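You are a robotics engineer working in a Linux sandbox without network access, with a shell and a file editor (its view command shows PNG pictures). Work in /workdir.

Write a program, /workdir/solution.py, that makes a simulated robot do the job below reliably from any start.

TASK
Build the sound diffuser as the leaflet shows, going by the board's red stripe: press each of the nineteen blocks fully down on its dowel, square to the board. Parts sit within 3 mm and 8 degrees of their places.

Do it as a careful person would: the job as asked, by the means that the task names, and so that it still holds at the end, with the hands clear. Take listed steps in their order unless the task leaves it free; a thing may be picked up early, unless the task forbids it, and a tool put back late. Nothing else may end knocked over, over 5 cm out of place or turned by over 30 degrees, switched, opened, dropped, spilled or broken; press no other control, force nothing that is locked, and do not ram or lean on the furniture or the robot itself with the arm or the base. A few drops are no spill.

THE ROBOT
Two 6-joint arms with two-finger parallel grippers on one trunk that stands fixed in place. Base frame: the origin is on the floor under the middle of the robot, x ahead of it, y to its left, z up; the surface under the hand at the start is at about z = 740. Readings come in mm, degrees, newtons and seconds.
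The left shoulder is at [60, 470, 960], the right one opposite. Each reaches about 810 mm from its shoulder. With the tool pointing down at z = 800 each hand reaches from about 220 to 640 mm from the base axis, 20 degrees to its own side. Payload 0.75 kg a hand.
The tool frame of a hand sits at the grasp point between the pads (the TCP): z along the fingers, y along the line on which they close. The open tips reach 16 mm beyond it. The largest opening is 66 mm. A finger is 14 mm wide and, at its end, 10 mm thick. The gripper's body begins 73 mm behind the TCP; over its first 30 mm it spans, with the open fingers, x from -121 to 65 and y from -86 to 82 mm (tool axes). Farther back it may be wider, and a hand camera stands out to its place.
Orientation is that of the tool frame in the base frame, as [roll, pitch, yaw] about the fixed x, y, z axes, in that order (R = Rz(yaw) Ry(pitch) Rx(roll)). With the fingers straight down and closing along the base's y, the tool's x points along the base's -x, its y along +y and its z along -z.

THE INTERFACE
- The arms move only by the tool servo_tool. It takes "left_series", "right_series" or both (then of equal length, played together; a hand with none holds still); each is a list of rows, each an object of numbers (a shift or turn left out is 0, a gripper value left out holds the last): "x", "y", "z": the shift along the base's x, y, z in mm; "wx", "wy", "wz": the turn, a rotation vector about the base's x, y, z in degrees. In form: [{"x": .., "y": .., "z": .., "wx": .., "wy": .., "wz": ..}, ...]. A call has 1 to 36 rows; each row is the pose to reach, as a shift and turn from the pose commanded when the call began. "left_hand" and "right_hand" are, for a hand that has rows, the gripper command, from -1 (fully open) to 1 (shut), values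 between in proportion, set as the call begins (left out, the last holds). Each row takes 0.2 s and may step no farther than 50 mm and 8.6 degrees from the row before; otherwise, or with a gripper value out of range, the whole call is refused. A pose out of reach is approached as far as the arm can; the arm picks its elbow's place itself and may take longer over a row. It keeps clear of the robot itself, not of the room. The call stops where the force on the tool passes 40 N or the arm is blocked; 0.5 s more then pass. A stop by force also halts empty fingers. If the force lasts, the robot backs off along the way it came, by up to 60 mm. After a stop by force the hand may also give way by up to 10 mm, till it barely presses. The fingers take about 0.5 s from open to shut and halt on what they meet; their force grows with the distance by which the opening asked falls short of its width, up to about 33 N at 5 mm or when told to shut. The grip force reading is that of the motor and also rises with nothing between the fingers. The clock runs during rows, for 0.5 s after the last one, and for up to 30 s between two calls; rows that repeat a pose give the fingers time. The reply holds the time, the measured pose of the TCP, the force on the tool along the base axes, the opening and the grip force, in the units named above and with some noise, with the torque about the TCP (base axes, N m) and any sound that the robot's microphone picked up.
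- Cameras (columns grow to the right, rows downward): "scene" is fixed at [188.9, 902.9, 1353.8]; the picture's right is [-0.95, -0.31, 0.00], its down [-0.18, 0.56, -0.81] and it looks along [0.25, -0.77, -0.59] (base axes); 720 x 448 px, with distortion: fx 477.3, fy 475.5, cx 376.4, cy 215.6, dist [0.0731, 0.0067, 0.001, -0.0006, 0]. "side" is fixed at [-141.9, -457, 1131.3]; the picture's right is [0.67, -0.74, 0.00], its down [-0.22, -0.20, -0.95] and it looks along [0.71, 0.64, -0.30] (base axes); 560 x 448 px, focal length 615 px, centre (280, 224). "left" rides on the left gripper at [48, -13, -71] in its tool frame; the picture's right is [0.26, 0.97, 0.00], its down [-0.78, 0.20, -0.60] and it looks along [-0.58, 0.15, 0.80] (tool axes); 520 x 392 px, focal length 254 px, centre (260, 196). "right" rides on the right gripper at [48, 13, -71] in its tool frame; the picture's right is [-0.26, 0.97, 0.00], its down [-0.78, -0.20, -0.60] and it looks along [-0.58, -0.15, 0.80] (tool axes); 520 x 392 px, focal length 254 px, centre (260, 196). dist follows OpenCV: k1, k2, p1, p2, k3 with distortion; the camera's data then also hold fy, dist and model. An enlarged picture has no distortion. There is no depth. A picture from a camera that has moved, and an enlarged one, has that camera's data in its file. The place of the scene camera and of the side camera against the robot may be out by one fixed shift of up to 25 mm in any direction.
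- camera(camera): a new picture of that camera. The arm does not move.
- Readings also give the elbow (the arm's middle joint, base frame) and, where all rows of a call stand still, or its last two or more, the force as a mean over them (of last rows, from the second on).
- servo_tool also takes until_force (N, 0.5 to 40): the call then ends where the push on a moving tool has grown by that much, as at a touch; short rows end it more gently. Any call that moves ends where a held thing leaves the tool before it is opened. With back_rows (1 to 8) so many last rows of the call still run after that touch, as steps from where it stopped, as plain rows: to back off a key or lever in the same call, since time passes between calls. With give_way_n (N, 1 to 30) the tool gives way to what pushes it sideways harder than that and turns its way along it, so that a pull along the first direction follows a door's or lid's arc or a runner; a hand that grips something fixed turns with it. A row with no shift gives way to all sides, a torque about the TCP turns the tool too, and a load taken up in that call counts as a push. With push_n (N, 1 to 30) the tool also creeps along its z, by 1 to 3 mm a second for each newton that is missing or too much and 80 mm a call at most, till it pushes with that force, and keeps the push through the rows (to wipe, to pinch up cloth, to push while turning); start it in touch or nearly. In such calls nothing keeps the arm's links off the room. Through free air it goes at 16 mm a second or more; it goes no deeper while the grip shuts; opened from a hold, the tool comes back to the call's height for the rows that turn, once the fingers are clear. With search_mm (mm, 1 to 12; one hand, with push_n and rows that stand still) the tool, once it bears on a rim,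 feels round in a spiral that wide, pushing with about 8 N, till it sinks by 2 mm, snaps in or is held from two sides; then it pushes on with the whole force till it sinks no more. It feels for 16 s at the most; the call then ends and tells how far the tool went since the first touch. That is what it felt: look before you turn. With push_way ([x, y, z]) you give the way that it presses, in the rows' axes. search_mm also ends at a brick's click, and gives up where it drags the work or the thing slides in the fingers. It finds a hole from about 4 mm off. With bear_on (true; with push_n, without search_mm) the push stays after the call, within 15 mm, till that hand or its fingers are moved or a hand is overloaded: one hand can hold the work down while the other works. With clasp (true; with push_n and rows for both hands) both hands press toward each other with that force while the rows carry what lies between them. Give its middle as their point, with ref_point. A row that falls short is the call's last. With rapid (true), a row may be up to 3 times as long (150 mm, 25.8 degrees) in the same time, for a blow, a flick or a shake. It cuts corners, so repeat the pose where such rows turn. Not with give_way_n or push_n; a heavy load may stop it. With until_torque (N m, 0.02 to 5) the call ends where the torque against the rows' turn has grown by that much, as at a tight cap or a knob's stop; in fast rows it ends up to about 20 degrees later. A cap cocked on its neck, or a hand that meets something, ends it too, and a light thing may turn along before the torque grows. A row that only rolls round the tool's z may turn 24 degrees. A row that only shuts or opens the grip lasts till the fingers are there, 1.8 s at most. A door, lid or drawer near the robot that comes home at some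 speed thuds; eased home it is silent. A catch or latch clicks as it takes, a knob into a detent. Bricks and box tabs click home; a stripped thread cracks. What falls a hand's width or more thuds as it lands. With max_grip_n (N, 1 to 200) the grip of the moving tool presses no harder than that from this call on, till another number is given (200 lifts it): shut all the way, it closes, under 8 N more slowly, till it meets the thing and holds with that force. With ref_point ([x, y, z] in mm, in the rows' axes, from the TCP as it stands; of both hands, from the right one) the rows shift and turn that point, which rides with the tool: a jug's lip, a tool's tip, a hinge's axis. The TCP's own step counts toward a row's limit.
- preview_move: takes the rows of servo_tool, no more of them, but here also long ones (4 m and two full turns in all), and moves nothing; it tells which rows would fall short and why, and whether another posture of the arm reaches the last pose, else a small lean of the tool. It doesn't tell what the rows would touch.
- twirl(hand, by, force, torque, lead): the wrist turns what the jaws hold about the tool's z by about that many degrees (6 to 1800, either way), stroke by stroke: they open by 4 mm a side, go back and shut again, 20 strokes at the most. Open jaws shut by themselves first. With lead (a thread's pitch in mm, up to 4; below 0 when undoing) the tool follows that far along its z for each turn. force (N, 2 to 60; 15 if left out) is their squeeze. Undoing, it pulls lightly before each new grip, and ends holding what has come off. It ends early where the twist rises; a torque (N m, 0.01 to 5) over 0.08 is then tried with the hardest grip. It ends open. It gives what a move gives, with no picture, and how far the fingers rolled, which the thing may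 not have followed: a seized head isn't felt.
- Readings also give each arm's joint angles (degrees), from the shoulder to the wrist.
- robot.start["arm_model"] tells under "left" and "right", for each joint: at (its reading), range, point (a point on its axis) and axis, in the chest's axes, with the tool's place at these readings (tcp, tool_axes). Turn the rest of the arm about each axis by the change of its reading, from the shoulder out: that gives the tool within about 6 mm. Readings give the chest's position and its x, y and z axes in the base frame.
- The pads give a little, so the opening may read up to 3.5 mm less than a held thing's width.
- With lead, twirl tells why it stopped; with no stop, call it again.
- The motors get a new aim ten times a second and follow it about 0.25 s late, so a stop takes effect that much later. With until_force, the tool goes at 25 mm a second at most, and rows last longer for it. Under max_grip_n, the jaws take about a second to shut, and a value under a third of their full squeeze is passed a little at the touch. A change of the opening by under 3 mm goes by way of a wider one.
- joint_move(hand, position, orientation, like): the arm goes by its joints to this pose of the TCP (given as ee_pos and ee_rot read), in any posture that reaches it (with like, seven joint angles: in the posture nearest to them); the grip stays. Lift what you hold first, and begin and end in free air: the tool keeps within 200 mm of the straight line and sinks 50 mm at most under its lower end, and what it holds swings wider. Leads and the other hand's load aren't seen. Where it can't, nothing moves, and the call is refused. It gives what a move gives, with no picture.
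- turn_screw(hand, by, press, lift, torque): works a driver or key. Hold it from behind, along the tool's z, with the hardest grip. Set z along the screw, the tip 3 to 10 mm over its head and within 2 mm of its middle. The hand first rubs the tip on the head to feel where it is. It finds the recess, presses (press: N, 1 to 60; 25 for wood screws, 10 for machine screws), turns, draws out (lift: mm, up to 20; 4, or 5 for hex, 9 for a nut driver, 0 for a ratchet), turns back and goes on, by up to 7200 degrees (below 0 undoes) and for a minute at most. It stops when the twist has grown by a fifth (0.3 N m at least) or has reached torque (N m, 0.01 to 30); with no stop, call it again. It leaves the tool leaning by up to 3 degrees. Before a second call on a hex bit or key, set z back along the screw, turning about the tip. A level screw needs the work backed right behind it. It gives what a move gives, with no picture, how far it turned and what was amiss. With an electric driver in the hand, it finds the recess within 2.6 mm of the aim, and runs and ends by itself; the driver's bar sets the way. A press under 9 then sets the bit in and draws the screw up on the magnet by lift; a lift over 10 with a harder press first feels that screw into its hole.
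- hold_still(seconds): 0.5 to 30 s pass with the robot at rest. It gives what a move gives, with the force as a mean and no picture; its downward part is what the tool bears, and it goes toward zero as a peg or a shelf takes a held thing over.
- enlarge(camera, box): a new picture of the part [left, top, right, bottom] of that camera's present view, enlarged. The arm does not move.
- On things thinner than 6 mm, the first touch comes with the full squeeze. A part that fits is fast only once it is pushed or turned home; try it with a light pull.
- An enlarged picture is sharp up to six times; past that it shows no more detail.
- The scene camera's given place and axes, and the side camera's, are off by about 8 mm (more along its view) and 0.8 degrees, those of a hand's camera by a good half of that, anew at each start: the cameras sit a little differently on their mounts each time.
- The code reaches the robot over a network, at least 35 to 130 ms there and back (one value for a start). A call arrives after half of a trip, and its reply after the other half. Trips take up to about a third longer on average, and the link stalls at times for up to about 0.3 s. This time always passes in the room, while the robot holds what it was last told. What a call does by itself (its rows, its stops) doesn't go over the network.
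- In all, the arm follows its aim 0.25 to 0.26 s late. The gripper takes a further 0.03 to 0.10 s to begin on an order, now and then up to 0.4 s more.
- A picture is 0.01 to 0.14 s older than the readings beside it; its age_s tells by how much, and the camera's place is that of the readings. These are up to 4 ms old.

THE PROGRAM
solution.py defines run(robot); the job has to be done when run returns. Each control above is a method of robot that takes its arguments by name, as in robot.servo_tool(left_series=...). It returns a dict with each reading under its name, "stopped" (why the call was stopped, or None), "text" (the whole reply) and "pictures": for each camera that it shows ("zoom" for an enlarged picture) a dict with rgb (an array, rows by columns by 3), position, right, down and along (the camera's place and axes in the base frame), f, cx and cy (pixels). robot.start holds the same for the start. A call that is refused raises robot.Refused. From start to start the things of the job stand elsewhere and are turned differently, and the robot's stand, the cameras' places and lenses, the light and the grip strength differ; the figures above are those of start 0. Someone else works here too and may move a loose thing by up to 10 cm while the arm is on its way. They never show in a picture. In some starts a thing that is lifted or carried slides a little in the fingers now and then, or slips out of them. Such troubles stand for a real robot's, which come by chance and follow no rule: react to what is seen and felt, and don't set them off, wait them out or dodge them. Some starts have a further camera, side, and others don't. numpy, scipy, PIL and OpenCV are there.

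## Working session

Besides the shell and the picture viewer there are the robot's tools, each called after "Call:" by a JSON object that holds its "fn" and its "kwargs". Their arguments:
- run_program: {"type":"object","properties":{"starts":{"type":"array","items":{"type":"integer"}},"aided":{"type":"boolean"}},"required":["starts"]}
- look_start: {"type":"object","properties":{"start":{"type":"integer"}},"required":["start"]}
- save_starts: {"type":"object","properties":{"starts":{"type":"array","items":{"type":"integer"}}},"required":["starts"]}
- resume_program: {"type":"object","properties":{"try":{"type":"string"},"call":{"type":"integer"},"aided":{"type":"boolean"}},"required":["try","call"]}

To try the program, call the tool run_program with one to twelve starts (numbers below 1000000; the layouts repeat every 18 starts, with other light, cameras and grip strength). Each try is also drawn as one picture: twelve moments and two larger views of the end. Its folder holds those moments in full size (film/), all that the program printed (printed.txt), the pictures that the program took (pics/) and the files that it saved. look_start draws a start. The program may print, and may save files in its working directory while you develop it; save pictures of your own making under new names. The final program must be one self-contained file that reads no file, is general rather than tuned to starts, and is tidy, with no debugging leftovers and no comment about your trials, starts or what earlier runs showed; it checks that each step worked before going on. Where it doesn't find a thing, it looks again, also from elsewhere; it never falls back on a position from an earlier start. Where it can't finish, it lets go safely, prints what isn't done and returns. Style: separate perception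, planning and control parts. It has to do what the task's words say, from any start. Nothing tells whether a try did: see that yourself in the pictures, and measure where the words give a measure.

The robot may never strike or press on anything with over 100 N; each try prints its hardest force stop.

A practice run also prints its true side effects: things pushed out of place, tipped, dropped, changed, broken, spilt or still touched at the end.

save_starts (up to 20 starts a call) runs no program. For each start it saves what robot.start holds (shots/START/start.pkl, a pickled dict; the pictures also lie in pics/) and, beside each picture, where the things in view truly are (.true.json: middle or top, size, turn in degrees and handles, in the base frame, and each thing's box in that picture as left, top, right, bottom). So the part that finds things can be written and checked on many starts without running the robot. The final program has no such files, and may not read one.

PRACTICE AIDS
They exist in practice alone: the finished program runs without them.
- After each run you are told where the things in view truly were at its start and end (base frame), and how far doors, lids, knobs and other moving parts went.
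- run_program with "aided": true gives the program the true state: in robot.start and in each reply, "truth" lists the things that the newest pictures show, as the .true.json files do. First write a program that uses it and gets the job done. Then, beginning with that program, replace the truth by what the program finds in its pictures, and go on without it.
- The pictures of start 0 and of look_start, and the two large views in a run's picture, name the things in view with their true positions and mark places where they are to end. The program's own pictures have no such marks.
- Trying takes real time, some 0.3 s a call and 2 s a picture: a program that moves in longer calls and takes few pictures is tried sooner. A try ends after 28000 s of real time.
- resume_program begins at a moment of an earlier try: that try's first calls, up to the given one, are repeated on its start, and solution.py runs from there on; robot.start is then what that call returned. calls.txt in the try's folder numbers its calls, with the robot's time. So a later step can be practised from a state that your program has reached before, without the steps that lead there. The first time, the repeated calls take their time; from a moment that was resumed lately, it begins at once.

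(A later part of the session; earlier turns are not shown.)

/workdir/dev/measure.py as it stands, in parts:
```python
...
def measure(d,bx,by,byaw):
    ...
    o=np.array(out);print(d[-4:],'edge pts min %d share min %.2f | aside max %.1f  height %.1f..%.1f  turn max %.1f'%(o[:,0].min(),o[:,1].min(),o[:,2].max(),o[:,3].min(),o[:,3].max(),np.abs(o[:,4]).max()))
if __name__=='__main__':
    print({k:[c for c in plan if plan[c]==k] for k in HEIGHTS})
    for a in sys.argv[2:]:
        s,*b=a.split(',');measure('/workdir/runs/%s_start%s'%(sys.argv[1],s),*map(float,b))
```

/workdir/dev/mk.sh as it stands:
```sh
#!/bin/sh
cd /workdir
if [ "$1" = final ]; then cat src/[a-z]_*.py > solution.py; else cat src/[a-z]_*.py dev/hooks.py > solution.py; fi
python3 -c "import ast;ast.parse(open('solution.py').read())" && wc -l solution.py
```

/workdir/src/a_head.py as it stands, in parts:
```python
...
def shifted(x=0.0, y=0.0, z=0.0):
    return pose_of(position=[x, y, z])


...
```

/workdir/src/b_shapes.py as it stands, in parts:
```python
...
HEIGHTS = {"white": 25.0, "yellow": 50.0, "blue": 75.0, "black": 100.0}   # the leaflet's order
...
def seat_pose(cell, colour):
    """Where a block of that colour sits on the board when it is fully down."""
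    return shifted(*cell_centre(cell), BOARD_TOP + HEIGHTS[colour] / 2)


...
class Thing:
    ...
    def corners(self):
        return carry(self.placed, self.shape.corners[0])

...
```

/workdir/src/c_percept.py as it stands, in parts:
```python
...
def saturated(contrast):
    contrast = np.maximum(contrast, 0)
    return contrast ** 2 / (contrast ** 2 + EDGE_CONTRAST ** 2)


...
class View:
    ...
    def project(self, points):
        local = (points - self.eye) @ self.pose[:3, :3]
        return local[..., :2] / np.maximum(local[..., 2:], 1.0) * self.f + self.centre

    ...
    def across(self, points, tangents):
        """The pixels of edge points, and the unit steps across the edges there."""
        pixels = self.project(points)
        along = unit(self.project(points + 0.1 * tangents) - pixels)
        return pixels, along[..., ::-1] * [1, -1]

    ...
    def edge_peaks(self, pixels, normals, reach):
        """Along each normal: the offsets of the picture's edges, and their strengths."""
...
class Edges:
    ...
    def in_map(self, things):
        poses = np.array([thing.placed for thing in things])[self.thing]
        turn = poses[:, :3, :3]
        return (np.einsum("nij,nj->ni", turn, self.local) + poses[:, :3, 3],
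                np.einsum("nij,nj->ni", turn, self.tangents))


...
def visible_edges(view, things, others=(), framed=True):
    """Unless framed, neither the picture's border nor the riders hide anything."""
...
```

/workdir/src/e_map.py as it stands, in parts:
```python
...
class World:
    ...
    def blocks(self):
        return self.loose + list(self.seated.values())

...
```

```bash
cd /workdir; python3 - <<'E'
s=open('dev/measure.py').read()
a=s.index('    out=[]');b=s.index("if __name__")
s=s[:a]+'''    txt=d[-4:]
    for col in ('black','blue'):
        hs=[]
        for c,b in blocks.items():
            if b.colour!=col: continue
            Z=np.arange(-6,15.1,0.5);sc=np.zeros(len(Z));o=[t for t in T if t is not b]
            for v in views:
                for i,z in enumerate(Z):
                    b.pose=shifted(z=z)@seat_pose(c,col);e=visible_edges(v,[b],o)
                    if not len(e.thing): continue
                    P,t=e.in_map([b]);top=P[:,2]>b.corners[:,2].max()-1
                    if not top.any(): continue
                    off,con=v.edge_peaks(*v.across(P[top],t[top]),2)
                    sc[i]+=(saturated(con)*np.exp(-0.5*(off/0.8)**2)).max(1).sum()
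            b.pose=seat_pose(c,col);hs.append(Z[sc.argmax()])
        txt+='  %s %s'%(col,hs)
    print(txt.replace('np.float64',''))
    ims=[]
    for v in views:
        im=(255*(v.rgb/255)**0.7).astype(np.uint8);im=cv2.resize(im,None,fx=1.5,fy=1.5,interpolation=cv2.INTER_CUBIC)
        K=[b for b in blocks.values() if b.colour=='black'];e=visible_edges(v,K,[t for t in T if t not in K])
        for p in (v.project(e.in_map(K)[0])+0.5)*1.5-0.5: cv2.circle(im,tuple(np.round(p).astype(int).tolist()),1,(0,255,0),-1)
        x,y=np.clip((v.project(board.middle+[0,0,70])*1.5).astype(int),[240,200],[540,388]);im=np.ascontiguousarray(im[y-200:y+200,x-240:x+240,::-1])
        cv2.putText(im,d[-4:],(4,20),0,.7,(0,255,255),2);ims.append(im)
    cv2.imwrite('/workdir/v/m%s.png'%d[-4:],np.vstack(ims))
'''+s[b:].replace("    print({k:[c for c in plan if plan[c]==k] for k in HEIGHTS})\n","")
open('dev/measure.py','w').write(s)
E
python3 dev/measure.py 026 1006,523,161,-94 1007,416,168,-90 1008,442,230,-93 1009,403,221,-91 1010,405,173,-91 1011,369,140,-88 1012,454,172,-90 1013,404,167,-88 1014,377,224,-93 1015,363,177,-92 1016,503,133,-86 1017,444,331,-89; python3 -c "
import cv2,numpy as np
cv2.imwrite('/workdir/v/t.png',np.hstack([cv2.imread('/workdir/v/m%d.png'%s) for s in (1008,1014,1015)]))"
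```

```text
1006  black [(0.0), (0.0), (0.0), (-0.5)]  blue [(0.0), (0.0), (0.0), (0.0), (0.5)]
1007  black [(0.0), (0.0), (0.5), (0.0)]  blue [(0.0), (-0.5), (0.0), (0.0), (0.0)]
1008  black [(-1.0), (0.0), (0.5), (-0.5)]  blue [(0.0), (0.0), (-0.5), (0.0), (0.0)]
1009  black [(0.0), (0.0), (0.0), (0.0)]  blue [(-0.5), (0.0), (0.0), (0.0), (-0.5)]
1010  black [(0.0), (0.0), (0.0), (0.0)]  blue [(0.0), (0.0), (0.0), (0.0), (0.0)]
1011  black [(-0.5), (0.0), (0.0), (0.0)]  blue [(0.0), (0.0), (0.5), (0.0), (0.0)]
1012  black [(-0.5), (0.0), (0.0), (0.0)]  blue [(0.0), (0.0), (0.0), (0.0), (0.0)]
1013  black [(0.5), (0.0), (0.0), (0.0)]  blue [(0.0), (-0.5), (0.0), (0.0), (0.0)]
1014  black [(0.5), (0.0), (0.0), (0.0)]  blue [(0.0), (0.0), (0.0), (0.0), (0.0)]
1015  black [(-0.5), (-0.5), (0.0), (0.0)]  blue [(0.0), (0.0), (0.0), (0.0), (0.0)]
1016  black [(0.0), (-0.5), (-0.5), (0.0)]  blue [(-0.5), (0.5), (0.0), (0.0), (0.0)]
1017  black [(0.0), (0.0), (0.0), (0.0)]  blue [(0.0), (0.0), (0.0), (0.0), (0.0)]
```

View /workdir/v/t.png

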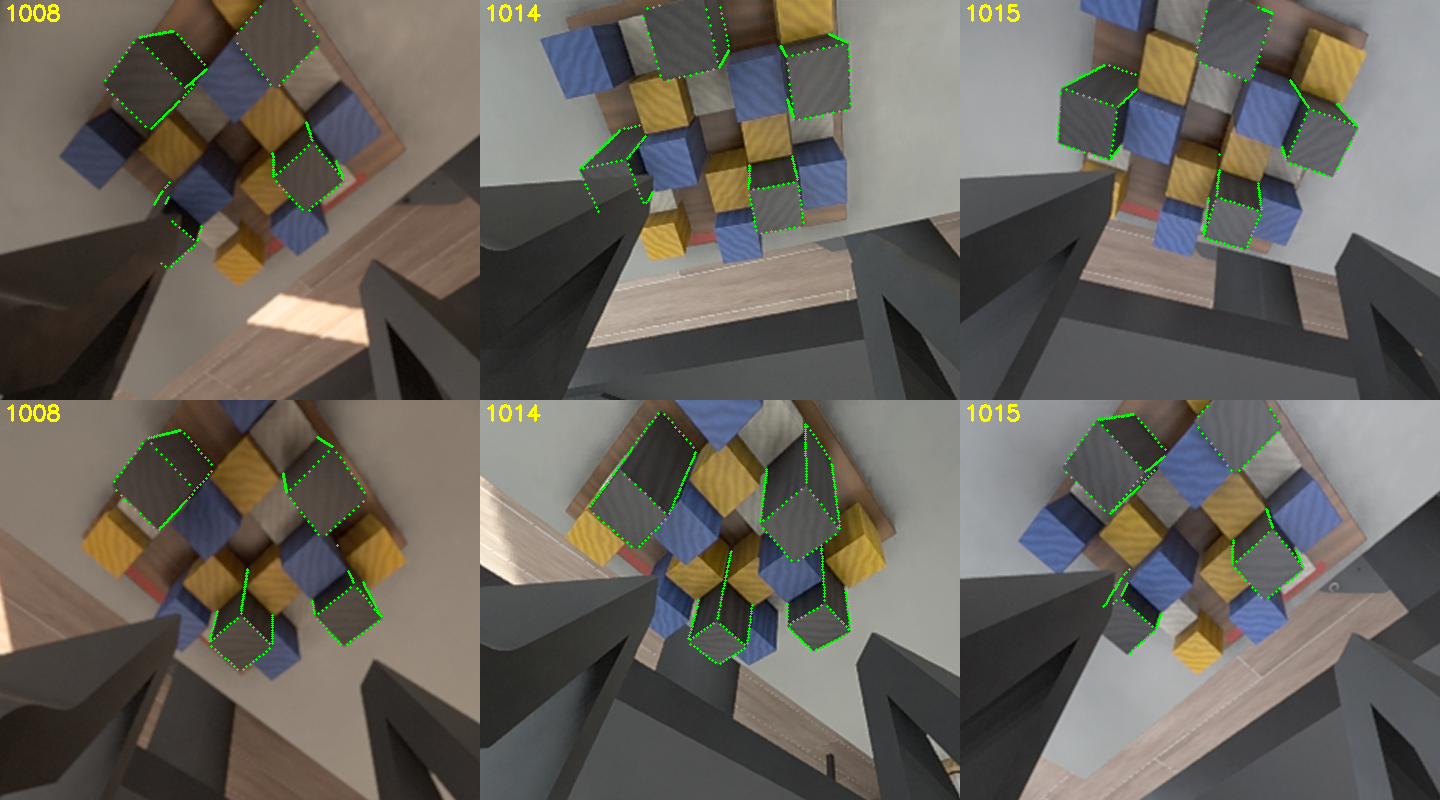

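```bash
cd /workdir; cmp solution.py old/solution_final1.py && dev/mk.sh
```

```text
2634 solution.py
```

Call:
{"fn": "run_program", "kwargs": {"starts": [1016,1017], "aided": true}}

```text
start 1016: the program ran to its end; ended at 1513 s after 708 calls; force stops 0; side effects: none; picture: runs/027_start1016/film.png
truly, at the start (base frame, mm): diffuser board middle [503.0, 131.0, 755.0], turned -86.0 degrees; short diffuser block middle [446.0, 303.0, 752.0], turned -76.0 degrees; short diffuser block middle [355.0, -61.0, 752.0], turned -93.0 degrees; short diffuser block middle [345.0, 248.0, 752.0], turned -88.0 degrees; short diffuser block middle [363.0, -173.0, 752.0], turned -89.0 degrees; short diffuser block middle [339.0, 7.0, 752.0], turned 40.0 degrees; medium diffuser block middle [322.0, 447.0, 765.0], turned 21.0 degrees; medium diffuser block middle [407.0, 360.0, 765.0], turned -74.0 degrees; medium diffuser block middle [438.0, -183.0, 765.0], turned 70.0 degrees; medium diffuser block middle [339.0, 332.0, 765.0], turned -87.0 degrees; medium diffuser block middle [425.0, -39.0, 765.0], turned 132.0 degrees; long diffuser block middle [573.0, -174.0, 777.0], turned -4.0 degrees; long diffuser block middle [534.0, -51.0, 777.0], turned -171.0 degrees; long diffuser block middle [415.0, 429.0, 777.0], turned 65.0 degrees; long diffuser block middle [423.0, -101.0, 777.0], turned -78.0 degrees; long diffuser block middle [596.0, 387.0, 777.0], turned 158.0 degrees
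truly, at the end (base frame, mm): diffuser board middle [503.0, 132.0, 755.0], turned -86.0 degrees; short diffuser block middle [437.0, 91.0, 771.0], turned -176.0 degrees; short diffuser block middle [543.0, 135.0, 771.0], turned -87.0 degrees; short diffuser block middle [576.0, 173.0, 771.0], turned -87.0 degrees; short diffuser block middle [466.0, 202.0, 771.0], turned -176.0 degrees; short diffuser block middle [511.0, 60.0, 771.0], turned 4.0 degrees; medium diffuser block middle [540.0, 171.0, 783.0], turned -87.0 degrees; medium diffuser block middle [509.0, 96.0, 783.0], turned -176.0 degrees; medium diffuser block middle [430.0, 199.0, 783.0], turned 94.0 degrees; medium diffuser block middle [471.0, 130.0, 783.0], turned 4.0 degrees; medium diffuser block middle [583.0, 65.0, 783.0], turned -176.0 degrees; long diffuser block middle [504.0, 168.0, 796.0], turned 94.0 degrees; long diffuser block middle [435.0, 127.0, 796.0], turned -86.0 degrees; long diffuser block middle [545.0, 99.0, 796.0], turned 93.0 degrees; long diffuser block middle [574.0, 209.0, 796.0], turned 4.0 degrees; long diffuser block middle [476.0, 58.0, 796.0], turned -87.0 degrees

start 1017: the program ran to its end; ended at 1088 s after 525 calls; force stops 0; side effects: none; picture: runs/027_start1017/film.png
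truly, at the start (base frame, mm): diffuser board middle [446.0, 329.0, 755.0], turned -89.0 degrees; short diffuser block middle [382.0, 484.0, 752.0], turned -141.0 degrees; short diffuser block middle [375.0, 91.0, 752.0], turned -87.0 degrees; short diffuser block middle [320.0, 494.0, 752.0], turned -104.0 degrees; short diffuser block middle [361.0, -50.0, 752.0], turned 178.0 degrees; short diffuser block middle [393.0, 183.0, 752.0], turned -99.0 degrees; medium diffuser block middle [404.0, 662.0, 765.0], turned -64.0 degrees; medium diffuser block middle [424.0, 553.0, 765.0], turned -130.0 degrees; medium diffuser block middle [491.0, -76.0, 765.0], turned -124.0 degrees; medium diffuser block middle [446.0, 469.0, 765.0], turned -81.0 degrees; medium diffuser block middle [456.0, 162.0, 765.0], turned 25.0 degrees; long diffuser block middle [531.0, 144.0, 777.0], turned -146.0 degrees; long diffuser block middle [631.0, 243.0, 777.0], turned 140.0 degrees; long diffuser block middle [513.0, 633.0, 777.0], turned -76.0 degrees; long diffuser block middle [489.0, 56.0, 777.0], turned -50.0 degrees; long diffuser block middle [505.0, 560.0, 777.0], turned -81.0 degrees
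truly, at the end (base frame, mm): diffuser board middle [442.0, 332.0, 755.0], turned -89.0 degrees; short diffuser block middle [374.0, 295.0, 771.0], turned -90.0 degrees; short diffuser block middle [447.0, 260.0, 771.0], turned 1.0 degrees; short diffuser block middle [517.0, 369.0, 771.0], turned -89.0 degrees; short diffuser block middle [409.0, 403.0, 771.0], turned 180.0 degrees; short diffuser block middle [482.0, 332.0, 771.0], turned -89.0 degrees; medium diffuser block middle [519.0, 261.0, 783.0], turned -89.0 degrees; medium diffuser block middle [410.0, 331.0, 783.0], turned -179.0 degrees; medium diffuser block middle [373.0, 403.0, 783.0], turned -89.0 degrees; medium diffuser block middle [481.0, 368.0, 783.0], turned -179.0 degrees; medium diffuser block middle [446.0, 296.0, 783.0], turned 1.0 degrees; long diffuser block middle [411.0, 259.0, 796.0], turned -90.0 degrees; long diffuser block middle [374.0, 331.0, 796.0], turned 0.0 degrees; long diffuser block middle [517.0, 405.0, 796.0], turned -89.0 degrees; long diffuser block middle [445.0, 368.0, 796.0], turned 1.0 degrees; long diffuser block middle [482.0, 296.0, 796.0], turned -89.0 degrees
```

```bash
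cd /workdir; cp old/solution_final1.py solution.py; for s in 1016 1017; do echo == $s; grep -E -B9 -A4 "did not get down|hand's way|no room" runs/027_start$s/printed.txt | grep -v hole | cut -c1-150; done
```

```text
== 1016
[90 205s]   glide z779.2 5.0 [-0.12  0.02  2.04  0.08 -0.01 -0.12] [ 4.5 -3.7 11.6] L snap
[92 210s]   glide z823.1  [-1.66  0.1  -0.83  0.11  0.38 -0.05] [ 1.6 -1.4 -5.9] L 
[93 210s]  look l 1 [-0.09 -0.05 -0.04  0.01  0.02 -0.03] 266 0.90 [0, 0, 0, 0]  0.3s
[93 210s] SEATED (0, 1) [0.31 1.75 0.74] True
[93 210s] MOVE white (np.float64(27.7), array([447., 308., 752.]), 'left', 0, 11, (1, -2), None) 0.3s
[96 218s]  look l 1 [-0.18  1.23 -1.39  0.02 -0.01  0.11] 419 0.90 [0, 0, 0, 0]  0.3s
[97 220s]   glide z787.0  [ 0.47 -0.13  1.05 -0.06 -0.22 -0.07] [-3.1  1.1  2.5] L 
[98 222s]   glide z762.0  [-0.71 -2.12  6.73 -0.13 -0.52 -0.03] [-4.8  0.7 16.2] L 
[99 223s]   glide z762.0  [ 3.28 -4.05  7.3  -0.44 -0.91  0.06] [-5.4  0.4 13.2] L 
Trying again: the fingers did not get down round the block
[99 223s] MOVE white (np.float64(38.9), array([447., 308., 752.]), 'left', -12, 11, (1, -2), None) 0.3s
[101 226s]  look l 1 [ 0.83  0.14  0.39 -0.02  0.14 -0.05] 344 0.88 [0, 0, 0, 0]  0.2s
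[102 228s]   glide z786.9  [ 0.14  0.15  0.84 -0.19 -0.09  0.24] [ 0.6 -0.4  4.4] L 
[103 230s]   glide z761.9  [ 1.13 -0.42  2.65 -0.09 -0.24 -0.04] [-9.5  3.   6.8] L 
== 1017
```

```bash
cd /workdir && cmp solution.py old/solution_final1.py && echo SAME && wc -l solution.py && python3 -m py_compile solution.py && echo COMPILES && grep -n -i -E "truth|open\(|pickle|imwrite|\.save\(|debug|TODO|start [0-9]|trial" solution.py | head -20; ls
```

```text
SAME
2546 solution.py
COMPILES
__pycache__
dev
old
pics
runs
shots
solution.py
src
start0
tile.py
v
```

```bash
cd /workdir && sed -n 1,80p solution.py && grep -n -E "^(class|def) |^# [-=]" solution.py | head -150 && ls runs | tail -5
```

```text
"""Builds the sound diffuser: nineteen blocks pressed onto the dowels of a board.

The parts of this file, in order: geometry, the kit and the hand as shapes,
perception, planning, control, and the job itself.
Lengths are in mm; angles are in radians unless a name or a comment says degrees.
"""
import itertools
import re
from collections import Counter
from dataclasses import dataclass
from functools import cached_property, lru_cache

import cv2
import numpy as np
from scipy.spatial.transform import Rotation

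DEG = np.pi / 180
QUARTER = np.pi / 2


# ======================================================================================
# Geometry: poses are 4 x 4 matrices; a twist is a shift and a rotation vector
# ======================================================================================

def pose_of(rotation=None, position=None):
    pose = np.eye(4)
    if rotation is not None:
        pose[:3, :3] = rotation
    if position is not None:
        pose[:3, 3] = position
    return pose


def rotation_of(vector):
    return cv2.Rodrigues(np.asarray(vector, float))[0]


def vector_of(rotation):
    return Rotation.from_matrix(rotation).as_rotvec()


def turned(x=0.0, y=0.0, z=0.0):
    return pose_of(rotation_of([x, y, z]))


def shifted(x=0.0, y=0.0, z=0.0):
    return pose_of(position=[x, y, z])


def inverse(pose):
    return pose_of(pose[:3, :3].T, -pose[:3, :3].T @ pose[:3, 3])


def carry(pose, points):
    return np.asarray(points, float) @ pose[:3, :3].T + pose[:3, 3]


def nudged(pose, twist):
    """The pose shifted along the outer axes and turned about its own origin."""
    return pose_of(rotation_of(twist[3:]) @ pose[:3, :3], pose[:3, 3] + twist[:3])


def twist_between(start, end):
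    return np.r_[end[:3, 3] - start[:3, 3], vector_of(end[:3, :3] @ start[:3, :3].T)]


def yaw_of(pose):
    return np.arctan2(pose[1, 0], pose[0, 0])


def wrapped(angle, period=2 * np.pi):
    return (angle + period / 2) % period - period / 2


def unit(vectors):
    return vectors / np.maximum(np.linalg.norm(vectors, axis=-1, keepdims=True), 1e-9)


def spread(shift=0.0, lift=0.0, tilt=0.0, yaw=0.0):
    """Standard deviations of a pose: sideways, up, tilt (degrees) and yaw (degrees)."""
21:# ======================================================================================
23:# ======================================================================================
25:def pose_of(rotation=None, position=None):
34:def rotation_of(vector):
38:def vector_of(rotation):
42:def turned(x=0.0, y=0.0, z=0.0):
46:def shifted(x=0.0, y=0.0, z=0.0):
50:def inverse(pose):
54:def carry(pose, points):
58:def nudged(pose, twist):
63:def twist_between(start, end):
67:def yaw_of(pose):
71:def wrapped(angle, period=2 * np.pi):
75:def unit(vectors):
79:def spread(shift=0.0, lift=0.0, tilt=0.0, yaw=0.0):
88:def box_corners(low, high):
93:def planes_of(corners):
104:def carry_planes(pose, planes):
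109:def blocked(eye, points, solids, margin):
119:def gap_between(points, boxes):
128:def grid_of(xs, ys, height):
133:# ======================================================================================
135:# ======================================================================================
158:def cell_centre(cell):
163:def seat_pose(cell, colour):
169:class Shape:
182:def box_edges(low, high, spacing):
196:def drawn_edges(line, height, spacing, owner=0):
207:def rectangle(middle, half):
212:def shape_of(rows, boxes):
217:def board_shape(bare_dowels=()):
232:def leaflet_shape():
240:def block_half(colour):
245:def block_shape(colour, even=False):
253:def blade_section(depth):
258:def finger_solids(opening):
272:def finger_outline(opening):
292:def box_skin(low, high, spacing):
300:def block_skin(colour, inset=0.0):
305:def hand_skin(opening):
320:def body_shape():
327:class Thing:
356:def new_block(colour, pose, parent=None):
360:def stands_upright(block):
364:def stands_on_table(block):
368:def face_points(block):
375:# ======================================================================================
377:# ======================================================================================
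384:def sample(image, pixels, method=cv2.INTER_LINEAR):
394:def saturated(contrast):
399:def disc(radius):
403:class View:
545:class Edges:
558:def facing_edges(view, thing):
570:def visible_edges(view, things, others=(), framed=True):
589:def pixel_gradients(view, points, normals):
597:def twist_columns(gradients, points, origin):
601:def edge_jacobian(view, things, edges, points, normals):
619:class Fit:
633:def refine(view, things, covariance, others=(), reaches=(7, 4, 2), priors=None):
670:def refine_one(view, thing, sigma, others=(), reaches=(5, 3, 2), camera_sigma=spread()):
674:def best_shift(view, things, reach, blur):
692:def aim_camera(view, things, doubt):
703:def search(view, things, turns, places, blur, free, most=110):
720:def fit_fingers(view, nominal, outline):
735:def calibrate_mount(pictures, nominal, opening):
758:# ======================================================================================
760:# ======================================================================================
769:def grid_place(points):
774:def footprints(things):
782:def rest_height(colour, lie):
787:def yaw_turns(first, last, step, lie=STANDING):
792:def table_grey(views):
800:def patches(view, mask, height, width):
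810:def find_board(view, camera_sigma):
835:def follow_board(view, board, seated, others):
853:def find_leaflet(view, board, others):
873:def colour_share(view, block, others):
883:def stands_free(block, others):
888:def block_merit(view, block, others, sigma, reaches=(5, 3, 2)):
897:def find_resting(view, colour, lie, known):
928:def leaning_turns():
934:def find_leaning(view, colour, known, area):
966:def hole_contrast(view, block, end, others):
980:def fit_load(view, mount, load, others):
1006:def printed_colour(tint):
1016:def plan_points(card, points):
1022:def read_plan(view, card, others):
1041:# ======================================================================================
1043:# ======================================================================================
1045:class Calibration:
1094:class Belief:
1139:class World:
1432:# ======================================================================================
1434:# ======================================================================================
1439:class Chain:
1506:# ======================================================================================
1508:# ======================================================================================
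1523:class Room:
1554:class Grip:
1586:class Move:
1595:def station(arm, room, pose, grip_pose, rise, opening, margin=1.0):
1618:def gates(world, cell):
1629:def within_reach(arm, tool):
1639:def clear_above(arm, room, tool):
1648:def drawn_back(arm, tool):
1657:def eased(span):
1663:def upright_leg(arm, tool, start, end):
1671:def level_leg(arm, start, end):
1679:def route(arm, room, goal):
1696:def cheapest(moves):
1700:class Planner:
1932:# ======================================================================================
1934:# ======================================================================================
1942:class Setback(Exception):
1946:class Arm:
2086:# ======================================================================================
2088:# ======================================================================================
2100:class GiveUp(Exception):
2104:def tool_pose(x, y, z, yaw, lean):
2108:class Scout:
2241:# ======================================================================================
2243:# ======================================================================================
2252:class Handler:
2432:# ======================================================================================
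2434:# ======================================================================================
2436:class Builder:
2538:def run(robot):
026_start1015
026_start1016
026_start1017
027_start1016
027_start1017
```

```bash
cd /workdir && ls runs/026* | head -30; for f in $(find runs -path "*026*" -name printed.txt | sort); do echo "== $f"; tail -8 $f; done
```

```text
runs/026_start1006:
calls.txt
film
film.png
pics
printed.txt
solution.py

runs/026_start1007:
calls.txt
film
film.png
pics
printed.txt
solution.py

runs/026_start1008:
calls.txt
film
film.png
pics
printed.txt
solution.py

runs/026_start1009:
calls.txt
film
film.png
pics
printed.txt
== runs/026_start1006/printed.txt
Done: all nineteen blocks are pressed home
== runs/026_start1007/printed.txt
Trying again: a white block is not free to take where it was
Done: all nineteen blocks are pressed home
== runs/026_start1008/printed.txt
Done: all nineteen blocks are pressed home
== runs/026_start1009/printed.txt
Done: all nineteen blocks are pressed home
== runs/026_start1010/printed.txt
Trying again: a yellow block is not free to take where it was
Done: all nineteen blocks are pressed home
== runs/026_start1011/printed.txt
Trying again: a yellow block is not free to take where it was
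Done: all nineteen blocks are pressed home
== runs/026_start1012/printed.txt
Done: all nineteen blocks are pressed home
== runs/026_start1013/printed.txt
Trying again: a white block does not show where it was
Done: all nineteen blocks are pressed home
== runs/026_start1014/printed.txt
Done: all nineteen blocks are pressed home
== runs/026_start1015/printed.txt
Done: all nineteen blocks are pressed home
== runs/026_start1016/printed.txt
Trying again: the fingers did not get down round the block
Trying again: something is in the left hand's way
Trying again: a white block is not free to take where it was
Done: all nineteen blocks are pressed home
== runs/026_start1017/printed.txt
Trying again: a white block is not free to take where it was
Trying again: something is in the left hand's way
Trying again: the hand has no room at the dowel
Done: all nineteen blocks are pressed home
```

```bash
cd /workdir && for d in runs/026_*; do cmp -s $d/solution.py solution.py && echo "$d same" || echo "$d DIFFERS"; done
```

```text
runs/026_start1006 same
runs/026_start1007 same
runs/026_start1008 same
runs/026_start1009 same
runs/026_start1010 same
runs/026_start1011 same
runs/026_start1012 same
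runs/026_start1013 same
runs/026_start1014 same
runs/026_start1015 same
runs/026_start1016 same
runs/026_start1017 same
```

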